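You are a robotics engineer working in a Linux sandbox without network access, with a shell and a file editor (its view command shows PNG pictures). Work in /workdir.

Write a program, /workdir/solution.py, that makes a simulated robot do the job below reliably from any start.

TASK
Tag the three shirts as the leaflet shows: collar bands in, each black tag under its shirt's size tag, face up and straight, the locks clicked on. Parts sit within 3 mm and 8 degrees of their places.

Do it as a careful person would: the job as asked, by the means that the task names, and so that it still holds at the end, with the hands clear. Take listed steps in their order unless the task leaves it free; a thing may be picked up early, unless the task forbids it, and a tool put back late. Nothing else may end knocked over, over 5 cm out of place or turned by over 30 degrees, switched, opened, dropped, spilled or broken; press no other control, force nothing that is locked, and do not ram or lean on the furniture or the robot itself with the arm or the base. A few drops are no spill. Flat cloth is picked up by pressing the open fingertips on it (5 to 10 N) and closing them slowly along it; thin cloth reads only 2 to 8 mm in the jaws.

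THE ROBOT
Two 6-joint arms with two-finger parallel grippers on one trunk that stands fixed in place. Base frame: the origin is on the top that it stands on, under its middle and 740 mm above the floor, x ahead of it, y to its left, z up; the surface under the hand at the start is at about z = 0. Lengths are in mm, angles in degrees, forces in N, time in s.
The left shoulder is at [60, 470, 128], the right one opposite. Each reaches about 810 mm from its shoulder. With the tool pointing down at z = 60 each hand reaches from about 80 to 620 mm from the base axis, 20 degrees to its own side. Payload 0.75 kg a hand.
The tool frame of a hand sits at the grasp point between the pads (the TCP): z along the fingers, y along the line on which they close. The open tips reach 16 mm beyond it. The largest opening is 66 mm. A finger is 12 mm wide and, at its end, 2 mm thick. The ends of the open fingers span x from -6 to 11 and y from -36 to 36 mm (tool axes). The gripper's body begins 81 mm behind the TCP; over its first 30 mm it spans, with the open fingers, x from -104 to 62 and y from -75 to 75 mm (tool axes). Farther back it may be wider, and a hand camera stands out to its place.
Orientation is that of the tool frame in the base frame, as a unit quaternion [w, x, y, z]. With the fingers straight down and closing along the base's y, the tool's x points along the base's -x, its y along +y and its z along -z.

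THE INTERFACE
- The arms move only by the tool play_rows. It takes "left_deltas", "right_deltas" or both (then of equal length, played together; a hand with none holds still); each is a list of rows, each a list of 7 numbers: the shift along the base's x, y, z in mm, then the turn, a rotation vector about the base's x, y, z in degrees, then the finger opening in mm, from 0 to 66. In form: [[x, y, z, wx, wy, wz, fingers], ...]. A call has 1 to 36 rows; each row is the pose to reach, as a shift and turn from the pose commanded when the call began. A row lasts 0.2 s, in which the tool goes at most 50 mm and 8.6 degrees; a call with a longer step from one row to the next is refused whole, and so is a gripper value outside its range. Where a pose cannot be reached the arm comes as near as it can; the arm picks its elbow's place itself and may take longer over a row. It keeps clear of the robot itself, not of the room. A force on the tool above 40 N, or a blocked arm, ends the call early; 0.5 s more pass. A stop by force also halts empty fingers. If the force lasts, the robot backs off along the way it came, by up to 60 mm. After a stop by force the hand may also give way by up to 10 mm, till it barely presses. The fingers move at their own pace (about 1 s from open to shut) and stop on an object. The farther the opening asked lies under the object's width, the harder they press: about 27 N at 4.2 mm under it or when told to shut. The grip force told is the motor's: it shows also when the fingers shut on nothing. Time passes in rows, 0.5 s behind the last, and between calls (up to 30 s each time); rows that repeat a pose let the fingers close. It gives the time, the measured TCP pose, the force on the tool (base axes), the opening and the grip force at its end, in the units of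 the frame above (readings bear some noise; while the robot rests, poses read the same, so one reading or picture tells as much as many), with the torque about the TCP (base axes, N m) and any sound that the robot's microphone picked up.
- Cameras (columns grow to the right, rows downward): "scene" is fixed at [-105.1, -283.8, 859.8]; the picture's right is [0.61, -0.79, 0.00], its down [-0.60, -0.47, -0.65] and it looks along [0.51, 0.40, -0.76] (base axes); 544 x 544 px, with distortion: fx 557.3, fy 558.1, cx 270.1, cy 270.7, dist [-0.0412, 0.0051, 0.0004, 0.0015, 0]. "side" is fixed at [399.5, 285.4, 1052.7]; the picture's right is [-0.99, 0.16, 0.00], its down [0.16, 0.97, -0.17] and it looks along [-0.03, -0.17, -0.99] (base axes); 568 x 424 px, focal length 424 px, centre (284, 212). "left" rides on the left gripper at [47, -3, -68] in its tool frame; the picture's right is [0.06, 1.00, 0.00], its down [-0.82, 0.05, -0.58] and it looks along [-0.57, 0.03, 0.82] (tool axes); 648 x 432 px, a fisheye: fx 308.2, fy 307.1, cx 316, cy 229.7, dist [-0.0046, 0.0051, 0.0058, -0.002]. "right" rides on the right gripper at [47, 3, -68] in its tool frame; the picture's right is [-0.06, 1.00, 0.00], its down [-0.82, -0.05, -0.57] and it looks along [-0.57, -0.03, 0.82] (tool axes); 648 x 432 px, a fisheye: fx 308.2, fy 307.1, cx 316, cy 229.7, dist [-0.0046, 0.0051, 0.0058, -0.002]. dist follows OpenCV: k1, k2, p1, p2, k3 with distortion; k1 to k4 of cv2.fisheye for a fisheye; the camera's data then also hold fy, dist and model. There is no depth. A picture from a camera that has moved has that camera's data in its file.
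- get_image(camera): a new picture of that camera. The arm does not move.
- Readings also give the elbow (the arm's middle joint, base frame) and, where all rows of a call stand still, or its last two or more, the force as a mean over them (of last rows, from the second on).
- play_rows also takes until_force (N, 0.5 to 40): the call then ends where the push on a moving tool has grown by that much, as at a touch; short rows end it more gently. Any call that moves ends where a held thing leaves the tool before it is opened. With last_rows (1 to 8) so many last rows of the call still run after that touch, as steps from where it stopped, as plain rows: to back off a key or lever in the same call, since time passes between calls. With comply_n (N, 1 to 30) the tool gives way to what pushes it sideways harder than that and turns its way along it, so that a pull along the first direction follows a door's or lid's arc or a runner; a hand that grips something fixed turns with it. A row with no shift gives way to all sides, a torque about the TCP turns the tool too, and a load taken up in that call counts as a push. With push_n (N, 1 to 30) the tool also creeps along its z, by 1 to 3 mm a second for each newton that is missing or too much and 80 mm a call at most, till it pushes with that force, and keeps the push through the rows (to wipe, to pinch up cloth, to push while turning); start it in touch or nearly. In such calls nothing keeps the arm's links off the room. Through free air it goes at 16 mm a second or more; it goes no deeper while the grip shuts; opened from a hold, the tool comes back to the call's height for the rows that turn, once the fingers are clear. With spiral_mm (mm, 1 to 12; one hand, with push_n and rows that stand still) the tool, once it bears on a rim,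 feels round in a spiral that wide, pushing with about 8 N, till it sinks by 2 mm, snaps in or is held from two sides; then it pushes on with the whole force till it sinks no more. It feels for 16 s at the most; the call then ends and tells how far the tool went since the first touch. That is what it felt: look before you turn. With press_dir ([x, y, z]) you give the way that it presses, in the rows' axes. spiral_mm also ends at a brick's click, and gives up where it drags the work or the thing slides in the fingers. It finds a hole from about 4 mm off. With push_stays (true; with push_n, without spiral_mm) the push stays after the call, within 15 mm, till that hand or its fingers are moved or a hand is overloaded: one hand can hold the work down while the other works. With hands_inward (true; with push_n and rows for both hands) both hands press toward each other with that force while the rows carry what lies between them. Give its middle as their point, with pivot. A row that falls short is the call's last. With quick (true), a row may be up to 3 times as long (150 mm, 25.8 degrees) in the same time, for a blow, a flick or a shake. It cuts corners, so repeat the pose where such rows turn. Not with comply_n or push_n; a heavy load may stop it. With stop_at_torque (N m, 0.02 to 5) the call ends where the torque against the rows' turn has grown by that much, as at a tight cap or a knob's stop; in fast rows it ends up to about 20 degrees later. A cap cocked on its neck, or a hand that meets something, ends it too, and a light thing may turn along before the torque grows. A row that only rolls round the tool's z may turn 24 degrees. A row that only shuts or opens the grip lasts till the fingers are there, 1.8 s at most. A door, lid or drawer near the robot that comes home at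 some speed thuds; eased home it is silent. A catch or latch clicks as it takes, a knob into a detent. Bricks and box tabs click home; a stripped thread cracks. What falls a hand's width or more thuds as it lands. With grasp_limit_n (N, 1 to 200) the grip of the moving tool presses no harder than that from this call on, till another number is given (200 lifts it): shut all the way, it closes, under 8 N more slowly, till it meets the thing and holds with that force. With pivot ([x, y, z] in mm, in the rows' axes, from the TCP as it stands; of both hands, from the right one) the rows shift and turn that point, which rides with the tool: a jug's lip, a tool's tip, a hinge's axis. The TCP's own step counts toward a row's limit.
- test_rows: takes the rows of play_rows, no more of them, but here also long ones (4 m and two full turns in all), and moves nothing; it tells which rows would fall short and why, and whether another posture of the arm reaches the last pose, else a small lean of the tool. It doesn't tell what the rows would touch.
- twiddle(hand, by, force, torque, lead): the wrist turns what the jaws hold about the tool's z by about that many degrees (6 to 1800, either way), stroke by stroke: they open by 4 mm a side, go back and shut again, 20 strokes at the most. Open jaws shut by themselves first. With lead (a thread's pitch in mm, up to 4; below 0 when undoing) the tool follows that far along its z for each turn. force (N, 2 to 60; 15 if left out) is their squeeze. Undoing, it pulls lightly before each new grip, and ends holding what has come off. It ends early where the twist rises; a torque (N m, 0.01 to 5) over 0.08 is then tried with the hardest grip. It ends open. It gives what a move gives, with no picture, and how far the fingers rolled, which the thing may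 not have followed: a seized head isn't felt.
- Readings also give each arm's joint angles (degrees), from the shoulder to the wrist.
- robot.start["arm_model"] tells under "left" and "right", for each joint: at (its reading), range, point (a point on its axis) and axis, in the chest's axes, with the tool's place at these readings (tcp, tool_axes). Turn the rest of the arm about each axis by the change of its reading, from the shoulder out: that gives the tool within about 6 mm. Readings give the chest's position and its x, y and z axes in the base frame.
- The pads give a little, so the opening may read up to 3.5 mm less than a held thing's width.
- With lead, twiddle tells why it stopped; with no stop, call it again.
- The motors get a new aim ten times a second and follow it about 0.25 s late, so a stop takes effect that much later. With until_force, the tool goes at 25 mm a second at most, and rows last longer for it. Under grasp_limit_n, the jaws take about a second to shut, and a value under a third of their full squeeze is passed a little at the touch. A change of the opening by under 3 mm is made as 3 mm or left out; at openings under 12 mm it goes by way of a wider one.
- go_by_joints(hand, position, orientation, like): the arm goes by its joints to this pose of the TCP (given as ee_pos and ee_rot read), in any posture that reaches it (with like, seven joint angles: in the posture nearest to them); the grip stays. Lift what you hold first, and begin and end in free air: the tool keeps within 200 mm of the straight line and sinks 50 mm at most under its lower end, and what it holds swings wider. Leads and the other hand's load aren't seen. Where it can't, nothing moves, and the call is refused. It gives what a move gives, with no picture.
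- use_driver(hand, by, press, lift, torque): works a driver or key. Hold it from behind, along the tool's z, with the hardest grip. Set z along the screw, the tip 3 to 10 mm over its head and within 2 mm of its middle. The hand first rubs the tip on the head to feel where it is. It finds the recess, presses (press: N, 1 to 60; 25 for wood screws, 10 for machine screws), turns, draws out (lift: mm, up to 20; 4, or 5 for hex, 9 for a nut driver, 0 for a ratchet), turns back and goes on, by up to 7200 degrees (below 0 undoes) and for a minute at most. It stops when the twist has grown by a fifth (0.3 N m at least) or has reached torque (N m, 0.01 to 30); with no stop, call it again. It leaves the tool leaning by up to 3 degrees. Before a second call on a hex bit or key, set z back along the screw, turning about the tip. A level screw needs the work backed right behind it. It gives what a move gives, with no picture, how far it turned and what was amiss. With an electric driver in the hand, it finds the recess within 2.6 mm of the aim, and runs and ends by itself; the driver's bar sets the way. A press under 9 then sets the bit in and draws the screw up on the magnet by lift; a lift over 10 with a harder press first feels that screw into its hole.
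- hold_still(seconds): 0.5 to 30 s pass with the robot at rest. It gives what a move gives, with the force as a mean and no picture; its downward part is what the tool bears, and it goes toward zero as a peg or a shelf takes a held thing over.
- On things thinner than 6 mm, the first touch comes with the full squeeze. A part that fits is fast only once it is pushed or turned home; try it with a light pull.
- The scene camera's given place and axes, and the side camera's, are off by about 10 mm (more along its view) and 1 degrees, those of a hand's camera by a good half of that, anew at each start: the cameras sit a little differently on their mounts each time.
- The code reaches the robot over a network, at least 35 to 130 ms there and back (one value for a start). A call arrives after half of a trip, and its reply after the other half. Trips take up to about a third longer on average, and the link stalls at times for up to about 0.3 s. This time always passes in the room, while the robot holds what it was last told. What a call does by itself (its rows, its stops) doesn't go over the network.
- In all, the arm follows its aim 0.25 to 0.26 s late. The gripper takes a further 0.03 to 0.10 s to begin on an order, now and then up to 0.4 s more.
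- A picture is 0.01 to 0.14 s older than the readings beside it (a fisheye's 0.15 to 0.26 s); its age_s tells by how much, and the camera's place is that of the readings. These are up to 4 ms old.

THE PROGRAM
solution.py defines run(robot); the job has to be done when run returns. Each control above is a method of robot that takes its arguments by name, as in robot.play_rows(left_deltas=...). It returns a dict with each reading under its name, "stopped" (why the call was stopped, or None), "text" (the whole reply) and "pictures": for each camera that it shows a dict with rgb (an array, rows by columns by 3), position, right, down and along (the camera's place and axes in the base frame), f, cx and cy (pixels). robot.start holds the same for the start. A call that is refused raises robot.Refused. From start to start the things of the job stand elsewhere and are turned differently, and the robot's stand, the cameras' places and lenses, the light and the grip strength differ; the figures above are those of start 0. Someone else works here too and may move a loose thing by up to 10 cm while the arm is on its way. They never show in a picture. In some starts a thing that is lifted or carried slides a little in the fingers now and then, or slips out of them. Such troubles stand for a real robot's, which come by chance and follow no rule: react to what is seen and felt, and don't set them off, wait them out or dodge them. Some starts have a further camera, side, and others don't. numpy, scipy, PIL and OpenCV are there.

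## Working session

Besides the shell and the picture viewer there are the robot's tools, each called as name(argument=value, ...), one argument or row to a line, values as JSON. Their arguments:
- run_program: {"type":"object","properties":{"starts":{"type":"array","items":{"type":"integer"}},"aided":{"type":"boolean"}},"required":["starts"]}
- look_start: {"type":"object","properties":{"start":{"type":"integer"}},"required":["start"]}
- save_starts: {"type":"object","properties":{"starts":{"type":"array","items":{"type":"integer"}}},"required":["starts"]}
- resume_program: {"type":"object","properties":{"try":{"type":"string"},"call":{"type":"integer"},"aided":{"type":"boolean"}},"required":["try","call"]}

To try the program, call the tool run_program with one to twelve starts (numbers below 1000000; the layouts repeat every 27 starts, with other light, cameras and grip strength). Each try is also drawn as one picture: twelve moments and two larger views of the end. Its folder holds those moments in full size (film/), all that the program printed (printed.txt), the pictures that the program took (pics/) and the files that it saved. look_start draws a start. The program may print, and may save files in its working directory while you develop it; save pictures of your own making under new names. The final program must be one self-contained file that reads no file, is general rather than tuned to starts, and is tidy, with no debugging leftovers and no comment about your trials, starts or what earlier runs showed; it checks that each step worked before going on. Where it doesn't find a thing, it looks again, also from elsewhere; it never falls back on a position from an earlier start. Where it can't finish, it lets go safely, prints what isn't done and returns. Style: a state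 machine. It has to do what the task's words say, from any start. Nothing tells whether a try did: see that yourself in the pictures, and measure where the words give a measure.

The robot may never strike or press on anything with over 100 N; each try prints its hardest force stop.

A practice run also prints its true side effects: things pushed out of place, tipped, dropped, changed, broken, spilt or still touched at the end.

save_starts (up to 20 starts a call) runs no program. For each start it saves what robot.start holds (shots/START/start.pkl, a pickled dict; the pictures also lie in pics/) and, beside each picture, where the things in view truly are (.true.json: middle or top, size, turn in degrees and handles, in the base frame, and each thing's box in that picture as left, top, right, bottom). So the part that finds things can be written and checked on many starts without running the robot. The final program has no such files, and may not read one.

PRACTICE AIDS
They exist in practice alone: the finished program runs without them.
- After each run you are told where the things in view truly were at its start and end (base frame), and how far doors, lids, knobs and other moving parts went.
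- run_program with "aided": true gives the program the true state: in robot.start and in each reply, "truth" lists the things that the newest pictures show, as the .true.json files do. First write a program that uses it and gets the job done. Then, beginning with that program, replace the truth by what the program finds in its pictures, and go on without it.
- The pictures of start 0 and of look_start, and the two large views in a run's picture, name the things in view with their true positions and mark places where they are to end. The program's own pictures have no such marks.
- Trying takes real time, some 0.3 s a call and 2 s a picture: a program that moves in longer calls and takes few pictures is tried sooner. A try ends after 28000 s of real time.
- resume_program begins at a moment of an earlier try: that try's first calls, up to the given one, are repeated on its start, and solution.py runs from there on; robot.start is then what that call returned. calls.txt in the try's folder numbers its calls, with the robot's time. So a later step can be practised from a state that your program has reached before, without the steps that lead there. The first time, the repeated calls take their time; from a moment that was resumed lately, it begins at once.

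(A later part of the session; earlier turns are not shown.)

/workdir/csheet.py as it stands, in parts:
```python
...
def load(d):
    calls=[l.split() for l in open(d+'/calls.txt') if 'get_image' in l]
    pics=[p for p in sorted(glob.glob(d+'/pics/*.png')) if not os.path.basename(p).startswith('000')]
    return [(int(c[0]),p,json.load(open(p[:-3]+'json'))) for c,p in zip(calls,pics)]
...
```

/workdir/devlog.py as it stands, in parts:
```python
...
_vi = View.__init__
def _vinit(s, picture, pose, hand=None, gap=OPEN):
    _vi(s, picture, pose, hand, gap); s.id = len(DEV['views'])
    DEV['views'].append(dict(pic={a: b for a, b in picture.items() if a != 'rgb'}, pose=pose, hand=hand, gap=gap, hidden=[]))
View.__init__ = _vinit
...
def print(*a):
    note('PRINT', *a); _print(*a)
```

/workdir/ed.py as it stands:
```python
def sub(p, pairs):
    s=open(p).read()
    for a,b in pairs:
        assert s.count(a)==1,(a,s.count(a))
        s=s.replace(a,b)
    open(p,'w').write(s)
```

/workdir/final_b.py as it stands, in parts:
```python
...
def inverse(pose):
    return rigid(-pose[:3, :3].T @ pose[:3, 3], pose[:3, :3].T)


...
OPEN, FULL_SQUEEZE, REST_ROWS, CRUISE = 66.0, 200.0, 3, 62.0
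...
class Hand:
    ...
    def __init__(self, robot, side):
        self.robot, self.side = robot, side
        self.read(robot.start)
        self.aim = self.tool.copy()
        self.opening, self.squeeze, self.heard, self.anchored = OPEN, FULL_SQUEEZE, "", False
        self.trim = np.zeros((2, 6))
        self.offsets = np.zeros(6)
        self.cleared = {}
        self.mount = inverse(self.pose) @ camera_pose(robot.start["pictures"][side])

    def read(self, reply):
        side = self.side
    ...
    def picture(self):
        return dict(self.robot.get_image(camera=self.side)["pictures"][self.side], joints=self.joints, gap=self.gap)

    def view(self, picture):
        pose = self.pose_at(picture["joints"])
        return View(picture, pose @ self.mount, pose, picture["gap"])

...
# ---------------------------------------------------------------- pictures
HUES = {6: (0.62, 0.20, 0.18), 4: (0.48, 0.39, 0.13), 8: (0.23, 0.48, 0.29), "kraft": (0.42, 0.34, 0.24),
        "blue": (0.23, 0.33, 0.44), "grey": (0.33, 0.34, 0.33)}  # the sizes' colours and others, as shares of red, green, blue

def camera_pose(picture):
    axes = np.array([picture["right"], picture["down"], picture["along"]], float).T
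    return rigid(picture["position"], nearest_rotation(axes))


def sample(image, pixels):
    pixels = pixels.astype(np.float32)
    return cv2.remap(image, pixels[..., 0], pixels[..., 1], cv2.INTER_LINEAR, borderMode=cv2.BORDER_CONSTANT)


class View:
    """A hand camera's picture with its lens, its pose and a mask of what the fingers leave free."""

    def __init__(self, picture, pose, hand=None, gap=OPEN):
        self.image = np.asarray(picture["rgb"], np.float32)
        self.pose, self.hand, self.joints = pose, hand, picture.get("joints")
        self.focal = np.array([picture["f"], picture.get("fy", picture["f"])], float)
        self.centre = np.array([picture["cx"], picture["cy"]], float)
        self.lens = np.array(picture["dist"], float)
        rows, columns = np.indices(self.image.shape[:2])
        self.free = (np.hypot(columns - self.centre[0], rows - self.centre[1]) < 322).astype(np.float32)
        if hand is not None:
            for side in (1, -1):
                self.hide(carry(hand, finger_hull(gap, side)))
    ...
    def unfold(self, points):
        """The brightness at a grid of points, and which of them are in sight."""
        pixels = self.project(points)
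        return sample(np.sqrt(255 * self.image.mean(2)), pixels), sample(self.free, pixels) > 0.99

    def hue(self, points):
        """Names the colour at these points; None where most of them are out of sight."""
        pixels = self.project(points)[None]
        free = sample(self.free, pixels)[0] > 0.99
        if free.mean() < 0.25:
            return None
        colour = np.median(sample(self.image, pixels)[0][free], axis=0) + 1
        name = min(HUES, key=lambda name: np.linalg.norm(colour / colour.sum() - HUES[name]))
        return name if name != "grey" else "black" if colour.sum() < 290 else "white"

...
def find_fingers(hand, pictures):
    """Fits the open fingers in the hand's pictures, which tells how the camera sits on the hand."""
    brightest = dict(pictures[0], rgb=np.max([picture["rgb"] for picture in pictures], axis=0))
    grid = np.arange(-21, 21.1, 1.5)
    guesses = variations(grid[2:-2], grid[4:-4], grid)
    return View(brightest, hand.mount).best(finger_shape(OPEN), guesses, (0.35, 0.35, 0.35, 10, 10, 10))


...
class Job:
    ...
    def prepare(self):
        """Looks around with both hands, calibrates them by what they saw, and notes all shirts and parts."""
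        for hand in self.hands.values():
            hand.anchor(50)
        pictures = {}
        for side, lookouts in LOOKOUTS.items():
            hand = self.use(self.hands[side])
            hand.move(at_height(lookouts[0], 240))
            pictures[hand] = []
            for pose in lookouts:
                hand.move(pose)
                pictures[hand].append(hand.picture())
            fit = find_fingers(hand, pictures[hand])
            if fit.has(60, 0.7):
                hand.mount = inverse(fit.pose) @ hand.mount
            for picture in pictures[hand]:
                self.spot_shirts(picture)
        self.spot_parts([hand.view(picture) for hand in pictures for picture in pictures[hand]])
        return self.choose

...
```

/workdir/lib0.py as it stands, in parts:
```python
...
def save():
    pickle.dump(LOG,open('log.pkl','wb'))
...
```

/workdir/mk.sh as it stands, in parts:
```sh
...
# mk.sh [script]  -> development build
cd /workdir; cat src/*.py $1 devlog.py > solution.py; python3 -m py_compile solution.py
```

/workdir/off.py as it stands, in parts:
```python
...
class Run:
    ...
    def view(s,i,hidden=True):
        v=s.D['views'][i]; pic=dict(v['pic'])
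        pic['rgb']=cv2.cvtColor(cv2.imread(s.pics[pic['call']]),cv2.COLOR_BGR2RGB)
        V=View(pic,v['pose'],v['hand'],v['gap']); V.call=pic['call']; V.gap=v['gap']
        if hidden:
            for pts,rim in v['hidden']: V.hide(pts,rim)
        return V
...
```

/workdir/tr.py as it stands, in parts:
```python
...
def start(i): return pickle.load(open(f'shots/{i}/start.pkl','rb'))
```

```bash
cd /workdir && cp -r src src_ctx9 && python3 - <<'EOF'
from ed import sub
sub('src/c_view.py',[
('''HUES = {6: (0.62, 0.20, 0.18), 4: (0.48, 0.39, 0.13), 8: (0.23, 0.48, 0.29), "kraft": (0.42, 0.34, 0.24),
        "blue": (0.23, 0.33, 0.44), "grey": (0.33, 0.34, 0.33)}''',
'''
HUES = {6: (0.62, 0.20, 0.18), 4: (0.49, 0.39, 0.12), 8: (0.23, 0.48, 0.29), "kraft": (0.42, 0.33, 0.25),
        "blue": (0.23, 0.33, 0.44), "grey": (0.33, 0.33, 0.34)}'''),
('''class View:
    """A hand camera's picture with its lens, its pose and a mask of what the fingers leave free."""

    def __init__(self, picture, pose, hand=None, gap=OPEN):
        self.image = np.asarray(picture["rgb"], np.float32)
''','''def usual_grey(pictures):
    """The colour of the mostly grey room in these pictures, which tells their camera's cast and brightness."""
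    colours = np.array([picture["rgb"] for picture in pictures], float)[:, ::4, ::4].reshape(-1, 3) + 1
    sums = colours.sum(1)
    lit = sums >= np.percentile(sums, 55)
    return np.median(colours[lit] / sums[lit, None], axis=0) * np.median(sums[lit])


class View:
    """A hand camera's picture with its lens, its pose and a mask of what the fingers leave free."""

    def __init__(self, picture, pose, grey, hand=None, gap=OPEN):
        self.image, self.grey = np.asarray(picture["rgb"], np.float32), grey
'''),
('''        colour = np.median(sample(self.image, pixels)[0][free], axis=0) + 1
''','''        colour = (np.median(sample(self.image, pixels)[0][free], axis=0) + 1) / self.grey
'''),
('''"black" if colour.sum() < 290 else "white"''','''"black" if colour.mean() < 0.7 else "white"'''),
])
sub('src/b_arm.py',[
('''        self.mount = inverse(self.pose) @ camera_pose(robot.start["pictures"][side])
''','''        self.mount = inverse(self.pose) @ camera_pose(robot.start["pictures"][side])
        self.grey = usual_grey([robot.start["pictures"][side]])
'''),
('''View(picture, pose @ self.mount, pose, picture["gap"])''','''View(picture, pose @ self.mount, self.grey, pose, picture["gap"])'''),
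])
sub('src/d_calib.py',[('View(brightest, hand.mount)','View(brightest, hand.mount, hand.grey)')])
sub('src/f_job.py',[('''            fit = find_fingers(hand, pictures[hand])
''','''            hand.grey = usual_grey(pictures[hand])
            fit = find_fingers(hand, pictures[hand])
''')])
sub('devlog.py',[('''def _vinit(s, picture, pose, hand=None, gap=OPEN):
    _vi(s, picture, pose, hand, gap);''','''def _vinit(s, picture, pose, grey, hand=None, gap=OPEN):
    _vi(s, picture, pose, grey, hand, gap);'''),("pose=pose, hand=hand, gap=gap, hidden=[]","pose=pose, grey=grey, hand=hand, gap=gap, hidden=[]")])
sub('off.py',[("View(pic,v['pose'],v['hand'],v['gap'])","View(pic,v['pose'],v.get('grey',np.full(3,131.)),v['hand'],v['gap'])")])
EOF
./fin.sh && cp solution.py final_c.py && diff final_b.py final_c.py; grep -n "View(" final_c.py; python3 - <<'EOF'
import pickle, collections
from final_c import *
out,est=pickle.load(open('wb.pkl','rb'))
W={k:usual_grey([dict(rgb=np.repeat(np.repeat(i,4,0),4,1)) for i in e[:-1]]) for k,e in est.items()}
M=collections.defaultdict(list)
for d,side,p,where,h,col,px in out:
    c=(col+1)/W[d,side]; want='grey' if h in('black','white') else int(h[2]) if str(h).startswith('st') else h
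    dist={n:np.linalg.norm(c/c.sum()-v) for n,v in HUES.items()}
    other=min(v for n,v in dist.items() if n!=want)
    M[h].append((dist[want]/other,c.mean()))
for h,v in M.items():
    v=np.array(v); print(h,len(v),'worst own/other distance',v[:,0].max().round(2),'brightness',v[:,1].min().round(2),v[:,1].max().round(2))
EOF
```

```text
161a162
>         self.grey = usual_grey([robot.start["pictures"][side]])
367c368
<         return View(picture, pose @ self.mount, pose, picture["gap"])
---
>         return View(picture, pose @ self.mount, self.grey, pose, picture["gap"])
374,375c375,377
< HUES = {6: (0.62, 0.20, 0.18), 4: (0.48, 0.39, 0.13), 8: (0.23, 0.48, 0.29), "kraft": (0.42, 0.34, 0.24),
<         "blue": (0.23, 0.33, 0.44), "grey": (0.33, 0.34, 0.33)}  # the sizes' colours and others, as shares of red, green, blue
---
> 
> HUES = {6: (0.62, 0.20, 0.18), 4: (0.49, 0.39, 0.12), 8: (0.23, 0.48, 0.29), "kraft": (0.42, 0.33, 0.25),
>         "blue": (0.23, 0.33, 0.44), "grey": (0.33, 0.33, 0.34)}  # the sizes' colours and others, as shares of red, green, blue
387a390,397
> def usual_grey(pictures):
>     """The colour of the mostly grey room in these pictures, which tells their camera's cast and brightness."""
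>     colours = np.array([picture["rgb"] for picture in pictures], float)[:, ::4, ::4].reshape(-1, 3) + 1
>     sums = colours.sum(1)
>     lit = sums >= np.percentile(sums, 55)
>     return np.median(colours[lit] / sums[lit, None], axis=0) * np.median(sums[lit])
> 
> 
391,392c401,402
<     def __init__(self, picture, pose, hand=None, gap=OPEN):
<         self.image = np.asarray(picture["rgb"], np.float32)
---
>     def __init__(self, picture, pose, grey, hand=None, gap=OPEN):
>         self.image, self.grey = np.asarray(picture["rgb"], np.float32), grey
554c564
<         colour = np.median(sample(self.image, pixels)[0][free], axis=0) + 1
---
>         colour = (np.median(sample(self.image, pixels)[0][free], axis=0) + 1) / self.grey
556c566
<         return name if name != "grey" else "black" if colour.sum() < 290 else "white"
---
>         return name if name != "grey" else "black" if colour.mean() < 0.7 else "white"
805c815
<     return View(brightest, hand.mount).best(finger_shape(OPEN), guesses, (0.35, 0.35, 0.35, 10, 10, 10))
---
>     return View(brightest, hand.mount, hand.grey).best(finger_shape(OPEN), guesses, (0.35, 0.35, 0.35, 10, 10, 10))
1330a1341
>             hand.grey = usual_grey(pictures[hand])
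368:        return View(picture, pose @ self.mount, self.grey, pose, picture["gap"])
815:    return View(brightest, hand.mount, hand.grey).best(finger_shape(OPEN), guesses, (0.35, 0.35, 0.35, 10, 10, 10))
6 458 worst own/other distance 4.47 brightness 0.44 0.84
kraft 1313 worst own/other distance 6.32 brightness 0.26 1.17
black 1311 worst own/other distance 0.23 brightness 0.15 0.51
4 482 worst own/other distance 0.59 brightness 0.45 1.34
white 1040 worst own/other distance 0.24 brightness 0.88 1.8
8 418 worst own/other distance 0.24 brightness 0.39 0.85
st6 172 worst own/other distance 0.17 brightness 0.49 0.73
st4 165 worst own/other distance 0.73 brightness 0.58 1.22
st8 164 worst own/other distance 0.21 brightness 0.36 0.61
```

save_starts(
  starts=[400,401,402,403,404,405,406,407,408,409,410,411,412,413,414,415,416,417,418,419],
)

```text
shots/400: start.pkl, pics/000_scene.true.json, pics/000_right.true.json, pics/000_left.true.json, pics/000_side.true.json
shots/401: start.pkl, pics/000_scene.true.json, pics/000_right.true.json, pics/000_left.true.json, pics/000_side.true.json
shots/402: start.pkl, pics/000_scene.true.json, pics/000_right.true.json, pics/000_left.true.json, pics/000_side.true.json
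shots/403: start.pkl, pics/000_scene.true.json, pics/000_right.true.json, pics/000_left.true.json, pics/000_side.true.json
shots/404: start.pkl, pics/000_scene.true.json, pics/000_right.true.json, pics/000_left.true.json, pics/000_side.true.json
shots/405: start.pkl, pics/000_scene.true.json, pics/000_right.true.json, pics/000_left.true.json, pics/000_side.true.json
shots/406: start.pkl, pics/000_scene.true.json, pics/000_right.true.json, pics/000_left.true.json, pics/000_side.true.json
shots/407: start.pkl, pics/000_scene.true.json, pics/000_right.true.json, pics/000_left.true.json, pics/000_side.true.json
shots/408: start.pkl, pics/000_scene.true.json, pics/000_right.true.json, pics/000_left.true.json, pics/000_side.true.json
shots/409: start.pkl, pics/000_scene.true.json, pics/000_right.true.json, pics/000_left.true.json, pics/000_side.true.json
shots/410: start.pkl, pics/000_scene.true.json, pics/000_right.true.json, pics/000_left.true.json, pics/000_side.true.json
shots/411: start.pkl, pics/000_scene.true.json, pics/000_right.true.json, pics/000_left.true.json, pics/000_side.true.json
shots/412: start.pkl, pics/000_scene.true.json, pics/000_right.true.json, pics/000_left.true.json, pics/000_side.true.json
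shots/413: start.pkl, pics/000_scene.true.json, pics/000_right.true.json, pics/000_left.true.json, pics/000_side.true.json
shots/414: start.pkl, pics/000_scene.true.json, pics/000_right.true.json, pics/000_left.true.json, pics/000_side.true.json
shots/415: start.pkl, pics/000_scene.true.json, pics/000_right.true.json, pics/000_left.true.json, pics/000_side.true.json
shots/416: start.pkl, pics/000_scene.true.json, pics/000_right.true.json, pics/000_left.true.json, pics/000_side.true.json
shots/417: start.pkl, pics/000_scene.true.json, pics/000_right.true.json, pics/000_left.true.json, pics/000_side.true.json
shots/418: start.pkl, pics/000_scene.true.json, pics/000_right.true.json, pics/000_left.true.json, pics/000_side.true.json
shots/419: start.pkl, pics/000_scene.true.json, pics/000_right.true.json, pics/000_left.true.json, pics/000_side.true.json
```

```bash
cd /workdir && python3 - <<'EOF'
import pickle, collections
from final_c import *
from PIL import Image
out,est=pickle.load(open('wb.pkl','rb'))
W={k:usual_grey([dict(rgb=np.repeat(np.repeat(i,4,0),4,1)) for i in e[:-1]]) for k,e in est.items()}
tiles=[]
for d,side,p,where,h,col,px in out:
    c=(col+1)/W[d,side]; want='grey' if h in('black','white') else int(h[2]) if str(h).startswith('st') else h
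    dist={n:np.linalg.norm(c/c.sum()-v) for n,v in HUES.items()}
    r=dist[want]/min(v for n,v in dist.items() if n!=want)
    if r>0.5:
        print(p,where,h,(c/c.sum()).round(2),round(r,2))
        im=np.array(Image.open(p).convert('RGB')); cv2.circle(im,tuple(int(v) for v in px),7,(255,0,255),1)
        im=cv2.getRectSubPix(im,(260,200),tuple(float(v) for v in px)); cv2.putText(im,f'{h} {r:.2f}',(4,14),0,0.5,(255,255,0),1); tiles.append(im)
while len(tiles)%5: tiles.append(tiles[0]*0)
Image.fromarray(np.vstack([np.hstack(tiles[i:i+5]) for i in range(0,len(tiles),5)])).save('outl.png')
EOF
```

```text
runs/047_start200/pics/015_right.png survey kraft [0.34 0.33 0.32] 4.56
runs/047_start203/pics/031_left.png survey 6 [0.46 0.31 0.24] 4.47
runs/047_start207/pics/015_right.png survey kraft [0.34 0.33 0.33] 6.32
runs/047_start211/pics/031_left.png survey 6 [0.52 0.25 0.23] 0.9
runs/056_start304/pics/223_left.png shirt st4 [0.41 0.45 0.13] 0.59
runs/058_start306/pics/031_left.png survey 6 [0.52 0.26 0.22] 1.03
runs/058_start307/pics/029_left.png survey 4 [0.43 0.42 0.15] 0.58
runs/058_start307/pics/029_left.png survey 4 [0.43 0.41 0.16] 0.59
runs/058_start316/pics/238_left.png shirt st4 [0.43 0.41 0.17] 0.73
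```

View /workdir/outl.png

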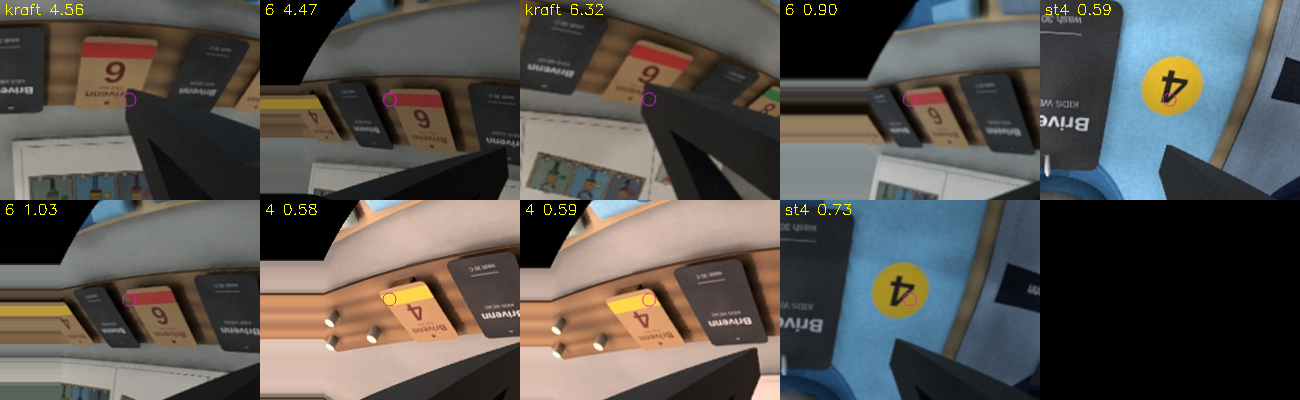

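save_starts(
  starts=[420,421,422,423,424,425,426,427,428,429,430,431,432,433,434,435,436,437,438,439],
)

```text
shots/420: start.pkl, pics/000_scene.true.json, pics/000_right.true.json, pics/000_left.true.json, pics/000_side.true.json
shots/421: start.pkl, pics/000_scene.true.json, pics/000_right.true.json, pics/000_left.true.json, pics/000_side.true.json
shots/422: start.pkl, pics/000_scene.true.json, pics/000_right.true.json, pics/000_left.true.json, pics/000_side.true.json
shots/423: start.pkl, pics/000_scene.true.json, pics/000_right.true.json, pics/000_left.true.json, pics/000_side.true.json
shots/424: start.pkl, pics/000_scene.true.json, pics/000_right.true.json, pics/000_left.true.json, pics/000_side.true.json
shots/425: start.pkl, pics/000_scene.true.json, pics/000_right.true.json, pics/000_left.true.json, pics/000_side.true.json
shots/426: start.pkl, pics/000_scene.true.json, pics/000_right.true.json, pics/000_left.true.json, pics/000_side.true.json
shots/427: start.pkl, pics/000_scene.true.json, pics/000_right.true.json, pics/000_left.true.json, pics/000_side.true.json
shots/428: start.pkl, pics/000_scene.true.json, pics/000_right.true.json, pics/000_left.true.json, pics/000_side.true.json
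shots/429: start.pkl, pics/000_scene.true.json, pics/000_right.true.json, pics/000_left.true.json, pics/000_side.true.json
shots/430: start.pkl, pics/000_scene.true.json, pics/000_right.true.json, pics/000_left.true.json, pics/000_side.true.json
shots/431: start.pkl, pics/000_scene.true.json, pics/000_right.true.json, pics/000_left.true.json, pics/000_side.true.json
shots/432: start.pkl, pics/000_scene.true.json, pics/000_right.true.json, pics/000_left.true.json, pics/000_side.true.json
shots/433: start.pkl, pics/000_scene.true.json, pics/000_right.true.json, pics/000_left.true.json, pics/000_side.true.json
shots/434: start.pkl, pics/000_scene.true.json, pics/000_right.true.json, pics/000_left.true.json, pics/000_side.true.json
shots/435: start.pkl, pics/000_scene.true.json, pics/000_right.true.json, pics/000_left.true.json, pics/000_side.true.json
shots/436: start.pkl, pics/000_scene.true.json, pics/000_right.true.json, pics/000_left.true.json, pics/000_side.true.json
shots/437: start.pkl, pics/000_scene.true.json, pics/000_right.true.json, pics/000_left.true.json, pics/000_side.true.json
shots/438: start.pkl, pics/000_scene.true.json, pics/000_right.true.json, pics/000_left.true.json, pics/000_side.true.json
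shots/439: start.pkl, pics/000_scene.true.json, pics/000_right.true.json, pics/000_left.true.json, pics/000_side.true.json
```

save_starts(
  starts=[440,441,442,443,444,445,446,447,448,449,450,451,452,453,454,455,456,457,458,459],
)

```text
shots/440: start.pkl, pics/000_scene.true.json, pics/000_right.true.json, pics/000_left.true.json, pics/000_side.true.json
shots/441: start.pkl, pics/000_scene.true.json, pics/000_right.true.json, pics/000_left.true.json, pics/000_side.true.json
shots/442: start.pkl, pics/000_scene.true.json, pics/000_right.true.json, pics/000_left.true.json, pics/000_side.true.json
shots/443: start.pkl, pics/000_scene.true.json, pics/000_right.true.json, pics/000_left.true.json, pics/000_side.true.json
shots/444: start.pkl, pics/000_scene.true.json, pics/000_right.true.json, pics/000_left.true.json, pics/000_side.true.json
shots/445: start.pkl, pics/000_scene.true.json, pics/000_right.true.json, pics/000_left.true.json, pics/000_side.true.json
shots/446: start.pkl, pics/000_scene.true.json, pics/000_right.true.json, pics/000_left.true.json, pics/000_side.true.json
shots/447: start.pkl, pics/000_scene.true.json, pics/000_right.true.json, pics/000_left.true.json, pics/000_side.true.json
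shots/448: start.pkl, pics/000_scene.true.json, pics/000_right.true.json, pics/000_left.true.json, pics/000_side.true.json
shots/449: start.pkl, pics/000_scene.true.json, pics/000_right.true.json, pics/000_left.true.json, pics/000_side.true.json
shots/450: start.pkl, pics/000_scene.true.json, pics/000_right.true.json, pics/000_left.true.json, pics/000_side.true.json
shots/451: start.pkl, pics/000_scene.true.json, pics/000_right.true.json, pics/000_left.true.json, pics/000_side.true.json
shots/452: start.pkl, pics/000_scene.true.json, pics/000_right.true.json, pics/000_left.true.json, pics/000_side.true.json
shots/453: start.pkl, pics/000_scene.true.json, pics/000_right.true.json, pics/000_left.true.json, pics/000_side.true.json
shots/454: start.pkl, pics/000_scene.true.json, pics/000_right.true.json, pics/000_left.true.json, pics/000_side.true.json
shots/455: start.pkl, pics/000_scene.true.json, pics/000_right.true.json, pics/000_left.true.json, pics/000_side.true.json
shots/456: start.pkl, pics/000_scene.true.json, pics/000_right.true.json, pics/000_left.true.json, pics/000_side.true.json
shots/457: start.pkl, pics/000_scene.true.json, pics/000_right.true.json, pics/000_left.true.json, pics/000_side.true.json
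shots/458: start.pkl, pics/000_scene.true.json, pics/000_right.true.json, pics/000_left.true.json, pics/000_side.true.json
shots/459: start.pkl, pics/000_scene.true.json, pics/000_right.true.json, pics/000_left.true.json, pics/000_side.true.json
```

save_starts(
  starts=[460,461,462,463,464,465,466,467,468,469,470,471,472,473,474,475,476,477,478,479],
)

```text
shots/460: start.pkl, pics/000_scene.true.json, pics/000_right.true.json, pics/000_left.true.json, pics/000_side.true.json
shots/461: start.pkl, pics/000_scene.true.json, pics/000_right.true.json, pics/000_left.true.json, pics/000_side.true.json
shots/462: start.pkl, pics/000_scene.true.json, pics/000_right.true.json, pics/000_left.true.json, pics/000_side.true.json
shots/463: start.pkl, pics/000_scene.true.json, pics/000_right.true.json, pics/000_left.true.json, pics/000_side.true.json
shots/464: start.pkl, pics/000_scene.true.json, pics/000_right.true.json, pics/000_left.true.json, pics/000_side.true.json
shots/465: start.pkl, pics/000_scene.true.json, pics/000_right.true.json, pics/000_left.true.json, pics/000_side.true.json
shots/466: start.pkl, pics/000_scene.true.json, pics/000_right.true.json, pics/000_left.true.json, pics/000_side.true.json
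shots/467: start.pkl, pics/000_scene.true.json, pics/000_right.true.json, pics/000_left.true.json, pics/000_side.true.json
shots/468: start.pkl, pics/000_scene.true.json, pics/000_right.true.json, pics/000_left.true.json, pics/000_side.true.json
shots/469: start.pkl, pics/000_scene.true.json, pics/000_right.true.json, pics/000_left.true.json, pics/000_side.true.json
shots/470: start.pkl, pics/000_scene.true.json, pics/000_right.true.json, pics/000_left.true.json, pics/000_side.true.json
shots/471: start.pkl, pics/000_scene.true.json, pics/000_right.true.json, pics/000_left.true.json, pics/000_side.true.json
shots/472: start.pkl, pics/000_scene.true.json, pics/000_right.true.json, pics/000_left.true.json, pics/000_side.true.json
shots/473: start.pkl, pics/000_scene.true.json, pics/000_right.true.json, pics/000_left.true.json, pics/000_side.true.json
shots/474: start.pkl, pics/000_scene.true.json, pics/000_right.true.json, pics/000_left.true.json, pics/000_side.true.json
shots/475: start.pkl, pics/000_scene.true.json, pics/000_right.true.json, pics/000_left.true.json, pics/000_side.true.json
shots/476: start.pkl, pics/000_scene.true.json, pics/000_right.true.json, pics/000_left.true.json, pics/000_side.true.json
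shots/477: start.pkl, pics/000_scene.true.json, pics/000_right.true.json, pics/000_left.true.json, pics/000_side.true.json
shots/478: start.pkl, pics/000_scene.true.json, pics/000_right.true.json, pics/000_left.true.json, pics/000_side.true.json
shots/479: start.pkl, pics/000_scene.true.json, pics/000_right.true.json, pics/000_left.true.json, pics/000_side.true.json
```

save_starts(
  starts=[480,481,482,483,484,485,486,487,488,489,490,491,492,493,494,495,496,497,498,499],
)

```text
shots/480: start.pkl, pics/000_scene.true.json, pics/000_right.true.json, pics/000_left.true.json, pics/000_side.true.json
shots/481: start.pkl, pics/000_scene.true.json, pics/000_right.true.json, pics/000_left.true.json, pics/000_side.true.json
shots/482: start.pkl, pics/000_scene.true.json, pics/000_right.true.json, pics/000_left.true.json, pics/000_side.true.json
shots/483: start.pkl, pics/000_scene.true.json, pics/000_right.true.json, pics/000_left.true.json, pics/000_side.true.json
shots/484: start.pkl, pics/000_scene.true.json, pics/000_right.true.json, pics/000_left.true.json, pics/000_side.true.json
shots/485: start.pkl, pics/000_scene.true.json, pics/000_right.true.json, pics/000_left.true.json, pics/000_side.true.json
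shots/486: start.pkl, pics/000_scene.true.json, pics/000_right.true.json, pics/000_left.true.json, pics/000_side.true.json
shots/487: start.pkl, pics/000_scene.true.json, pics/000_right.true.json, pics/000_left.true.json, pics/000_side.true.json
shots/488: start.pkl, pics/000_scene.true.json, pics/000_right.true.json, pics/000_left.true.json, pics/000_side.true.json
shots/489: start.pkl, pics/000_scene.true.json, pics/000_right.true.json, pics/000_left.true.json, pics/000_side.true.json
shots/490: start.pkl, pics/000_scene.true.json, pics/000_right.true.json, pics/000_left.true.json, pics/000_side.true.json
shots/491: start.pkl, pics/000_scene.true.json, pics/000_right.true.json, pics/000_left.true.json, pics/000_side.true.json
shots/492: start.pkl, pics/000_scene.true.json, pics/000_right.true.json, pics/000_left.true.json, pics/000_side.true.json
shots/493: start.pkl, pics/000_scene.true.json, pics/000_right.true.json, pics/000_left.true.json, pics/000_side.true.json
shots/494: start.pkl, pics/000_scene.true.json, pics/000_right.true.json, pics/000_left.true.json, pics/000_side.true.json
shots/495: start.pkl, pics/000_scene.true.json, pics/000_right.true.json, pics/000_left.true.json, pics/000_side.true.json
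shots/496: start.pkl, pics/000_scene.true.json, pics/000_right.true.json, pics/000_left.true.json, pics/000_side.true.json
shots/497: start.pkl, pics/000_scene.true.json, pics/000_right.true.json, pics/000_left.true.json, pics/000_side.true.json
shots/498: start.pkl, pics/000_scene.true.json, pics/000_right.true.json, pics/000_left.true.json, pics/000_side.true.json
shots/499: start.pkl, pics/000_scene.true.json, pics/000_right.true.json, pics/000_left.true.json, pics/000_side.true.json
```

save_starts(
  starts=[500,501,502,503,504,505,506,507,508,509,510,511,512,513,514,515,516,517,518,519],
)

```text
shots/500: start.pkl, pics/000_scene.true.json, pics/000_right.true.json, pics/000_left.true.json, pics/000_side.true.json
shots/501: start.pkl, pics/000_scene.true.json, pics/000_right.true.json, pics/000_left.true.json, pics/000_side.true.json
shots/502: start.pkl, pics/000_scene.true.json, pics/000_right.true.json, pics/000_left.true.json, pics/000_side.true.json
shots/503: start.pkl, pics/000_scene.true.json, pics/000_right.true.json, pics/000_left.true.json, pics/000_side.true.json
shots/504: start.pkl, pics/000_scene.true.json, pics/000_right.true.json, pics/000_left.true.json, pics/000_side.true.json
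shots/505: start.pkl, pics/000_scene.true.json, pics/000_right.true.json, pics/000_left.true.json, pics/000_side.true.json
shots/506: start.pkl, pics/000_scene.true.json, pics/000_right.true.json, pics/000_left.true.json, pics/000_side.true.json
shots/507: start.pkl, pics/000_scene.true.json, pics/000_right.true.json, pics/000_left.true.json, pics/000_side.true.json
shots/508: start.pkl, pics/000_scene.true.json, pics/000_right.true.json, pics/000_left.true.json, pics/000_side.true.json
shots/509: start.pkl, pics/000_scene.true.json, pics/000_right.true.json, pics/000_left.true.json, pics/000_side.true.json
shots/510: start.pkl, pics/000_scene.true.json, pics/000_right.true.json, pics/000_left.true.json, pics/000_side.true.json
shots/511: start.pkl, pics/000_scene.true.json, pics/000_right.true.json, pics/000_left.true.json, pics/000_side.true.json
shots/512: start.pkl, pics/000_scene.true.json, pics/000_right.true.json, pics/000_left.true.json, pics/000_side.true.json
shots/513: start.pkl, pics/000_scene.true.json, pics/000_right.true.json, pics/000_left.true.json, pics/000_side.true.json
shots/514: start.pkl, pics/000_scene.true.json, pics/000_right.true.json, pics/000_left.true.json, pics/000_side.true.json
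shots/515: start.pkl, pics/000_scene.true.json, pics/000_right.true.json, pics/000_left.true.json, pics/000_side.true.json
shots/516: start.pkl, pics/000_scene.true.json, pics/000_right.true.json, pics/000_left.true.json, pics/000_side.true.json
shots/517: start.pkl, pics/000_scene.true.json, pics/000_right.true.json, pics/000_left.true.json, pics/000_side.true.json
shots/518: start.pkl, pics/000_scene.true.json, pics/000_right.true.json, pics/000_left.true.json, pics/000_side.true.json
shots/519: start.pkl, pics/000_scene.true.json, pics/000_right.true.json, pics/000_left.true.json, pics/000_side.true.json
```

```bash
cd /workdir && cat > rank.py <<'EOF'
import glob,pickle
from final_c import *
from PIL import Image
rows=[];ims={}
def add(s,side,im):
    g=usual_grey([dict(rgb=im)]); gr=im.astype(np.float32).mean(2)
    grad=np.hypot(cv2.Sobel(gr,-1,1,0),cv2.Sobel(gr,-1,0,1)); b=cv2.GaussianBlur(gr,(0,0),2); gb=np.hypot(cv2.Sobel(b,-1,1,0),cv2.Sobel(b,-1,0,1))
    r,c=np.indices(gr.shape); ins=np.hypot(c-316,r-230)<300
    k=ins&(gb>np.percentile(gb[ins],97)); flat=ins&(gb<np.percentile(gb[ins],40))&(b>60)
    noise=np.std((gr-cv2.GaussianBlur(gr,(0,0),1.2))[flat])/g.mean()*100
    rows.append((s,side,g[0]/g[2],g[1]/np.sqrt(g[0]*g[2]),g.mean(),grad[k].mean()/gb[k].mean(),noise)); ims[s,side]=im
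for s in range(400,520):
    P=pickle.load(open(f'shots/{s}/start.pkl','rb'))
    for side in ('left','right'): add(s,side,np.asarray(P['pictures'][side]['rgb']))
for d in glob.glob('runs/047_*')+glob.glob('runs/05[68]_*'):
    for side in ('left','right'): add(int(d[-3:]),side,np.array(Image.open(d+f'/pics/000_{side}.png').convert('RGB')))
for i,n in ((2,'red/blue'),(3,'green'),(4,'bright'),(5,'sharp'),(6,'noise')):
    o=sorted(rows,key=lambda r:r[i]); f=lambda r:f'{r[0]}{r[1][0]}:{r[i]:.2f}'
    print(n,'low',*map(f,o[:6]),'| med',f'{o[len(o)//2][i]:.2f}','| high',*map(f,o[-6:]))
pickle.dump(ims,open('ims.pkl','wb'))
EOF
python3 rank.py
```

```text
red/blue low 436l:0.79 300r:0.86 502r:0.87 316r:0.88 298l:0.88 316l:0.89 | med 1.02 | high 442r:1.19 314l:1.22 466r:1.24 496r:1.24 307l:1.25 456r:1.32
green low 307l:0.97 461l:0.99 455l:1.00 301l:1.00 441r:1.00 482l:1.00 | med 1.03 | high 463l:1.05 511l:1.05 488l:1.06 475r:1.06 408r:1.07 456l:1.07
bright low 459l:79.30 203l:97.95 313l:104.58 451l:105.35 406l:105.87 465l:106.69 | med 141.56 | high 424r:189.03 301r:192.12 445r:192.50 448r:197.47 449r:198.13 467r:201.35
sharp low 509r:1.55 491l:1.55 497r:1.56 451r:1.56 513r:1.58 405l:1.58 | med 1.74 | high 496l:1.95 400l:1.95 305l:1.99 310l:1.99 456l:2.00 492l:2.00
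noise low 447r:0.51 312r:0.58 451r:0.58 441r:0.63 466l:0.63 308r:0.63 | med 1.08 | high 407l:1.81 310l:1.81 305l:1.82 502l:1.85 519l:1.90 465l:1.97
```

run_program(
  starts=[307],
)

```text
start 307: the program ran to its end; ended at 886 s after 426 calls; force stops 0; side effects: none; picture: runs/065_start307/film.png
truly, at the start (base frame, mm): shirt board middle [259.0, 51.0, 20.0], turned -86.0 degrees; collar band middle [205.0, 444.0, 10.0], turned -105.0 degrees; black hang tag middle [473.0, 354.0, 14.0], turned -89.0 degrees; size six tag middle [480.0, 109.0, 14.0], turned -89.0 degrees; collar band middle [325.0, 471.0, 10.0], turned -98.0 degrees; black hang tag middle [476.0, 191.0, 14.0], turned -89.0 degrees; size four tag middle [486.0, -55.0, 14.0], turned -89.0 degrees; collar band middle [465.0, 467.0, 10.0], turned -81.0 degrees; black hang tag middle [480.0, 27.0, 14.0], turned -89.0 degrees; size eight tag middle [475.0, 273.0, 14.0], turned -89.0 degrees; tag lock middle [505.0, -135.0, 12.0], turned 91.0 degrees; tag lock middle [469.0, -178.0, 12.0], turned 91.0 degrees; tag lock middle [506.0, -219.0, 12.0], turned 91.0 degrees; tag rack middle [482.0, 75.0, 7.0], turned -89.0 degrees; eyelet middle [370.0, -425.0, 8.0], turned 90.0 degrees; thumb nut middle [310.0, -425.0, 7.0], turned 90.0 degrees
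truly, at the end (base frame, mm): shirt board middle [259.0, 51.0, 20.0], turned -86.0 degrees; collar band middle [356.0, -156.0, 32.0], turned -87.0 degrees; black hang tag middle [244.0, 265.0, 25.0], turned -86.0 degrees; size six tag middle [250.0, 264.0, 25.0], turned -86.0 degrees; collar band middle [327.0, 269.0, 32.0], turned -87.0 degrees; black hang tag middle [258.0, 52.0, 25.0], turned -86.0 degrees; size four tag middle [267.0, 52.0, 25.0], turned -86.0 degrees; collar band middle [341.0, 57.0, 32.0], turned -87.0 degrees; black hang tag middle [272.0, -163.0, 25.0], turned -86.0 degrees; size eight tag middle [276.0, -161.0, 25.0], turned -86.0 degrees; tag lock middle [281.0, 266.0, 35.0], turned 95.0 degrees; tag lock middle [295.0, 54.0, 35.0], turned 95.0 degrees; tag lock middle [309.0, -159.0, 35.0], turned 95.0 degrees; thumb nut middle [310.0, -425.0, 7.0], turned 90.0 degrees; thumb nut middle [250.0, -425.0, 7.0], turned 90.0 degrees; eyelet middle [370.0, -425.0, 8.0], turned 90.0 degrees
Shirt 6 is tagged.
Shirt 4 is tagged.
Shirt 8 is tagged.
```

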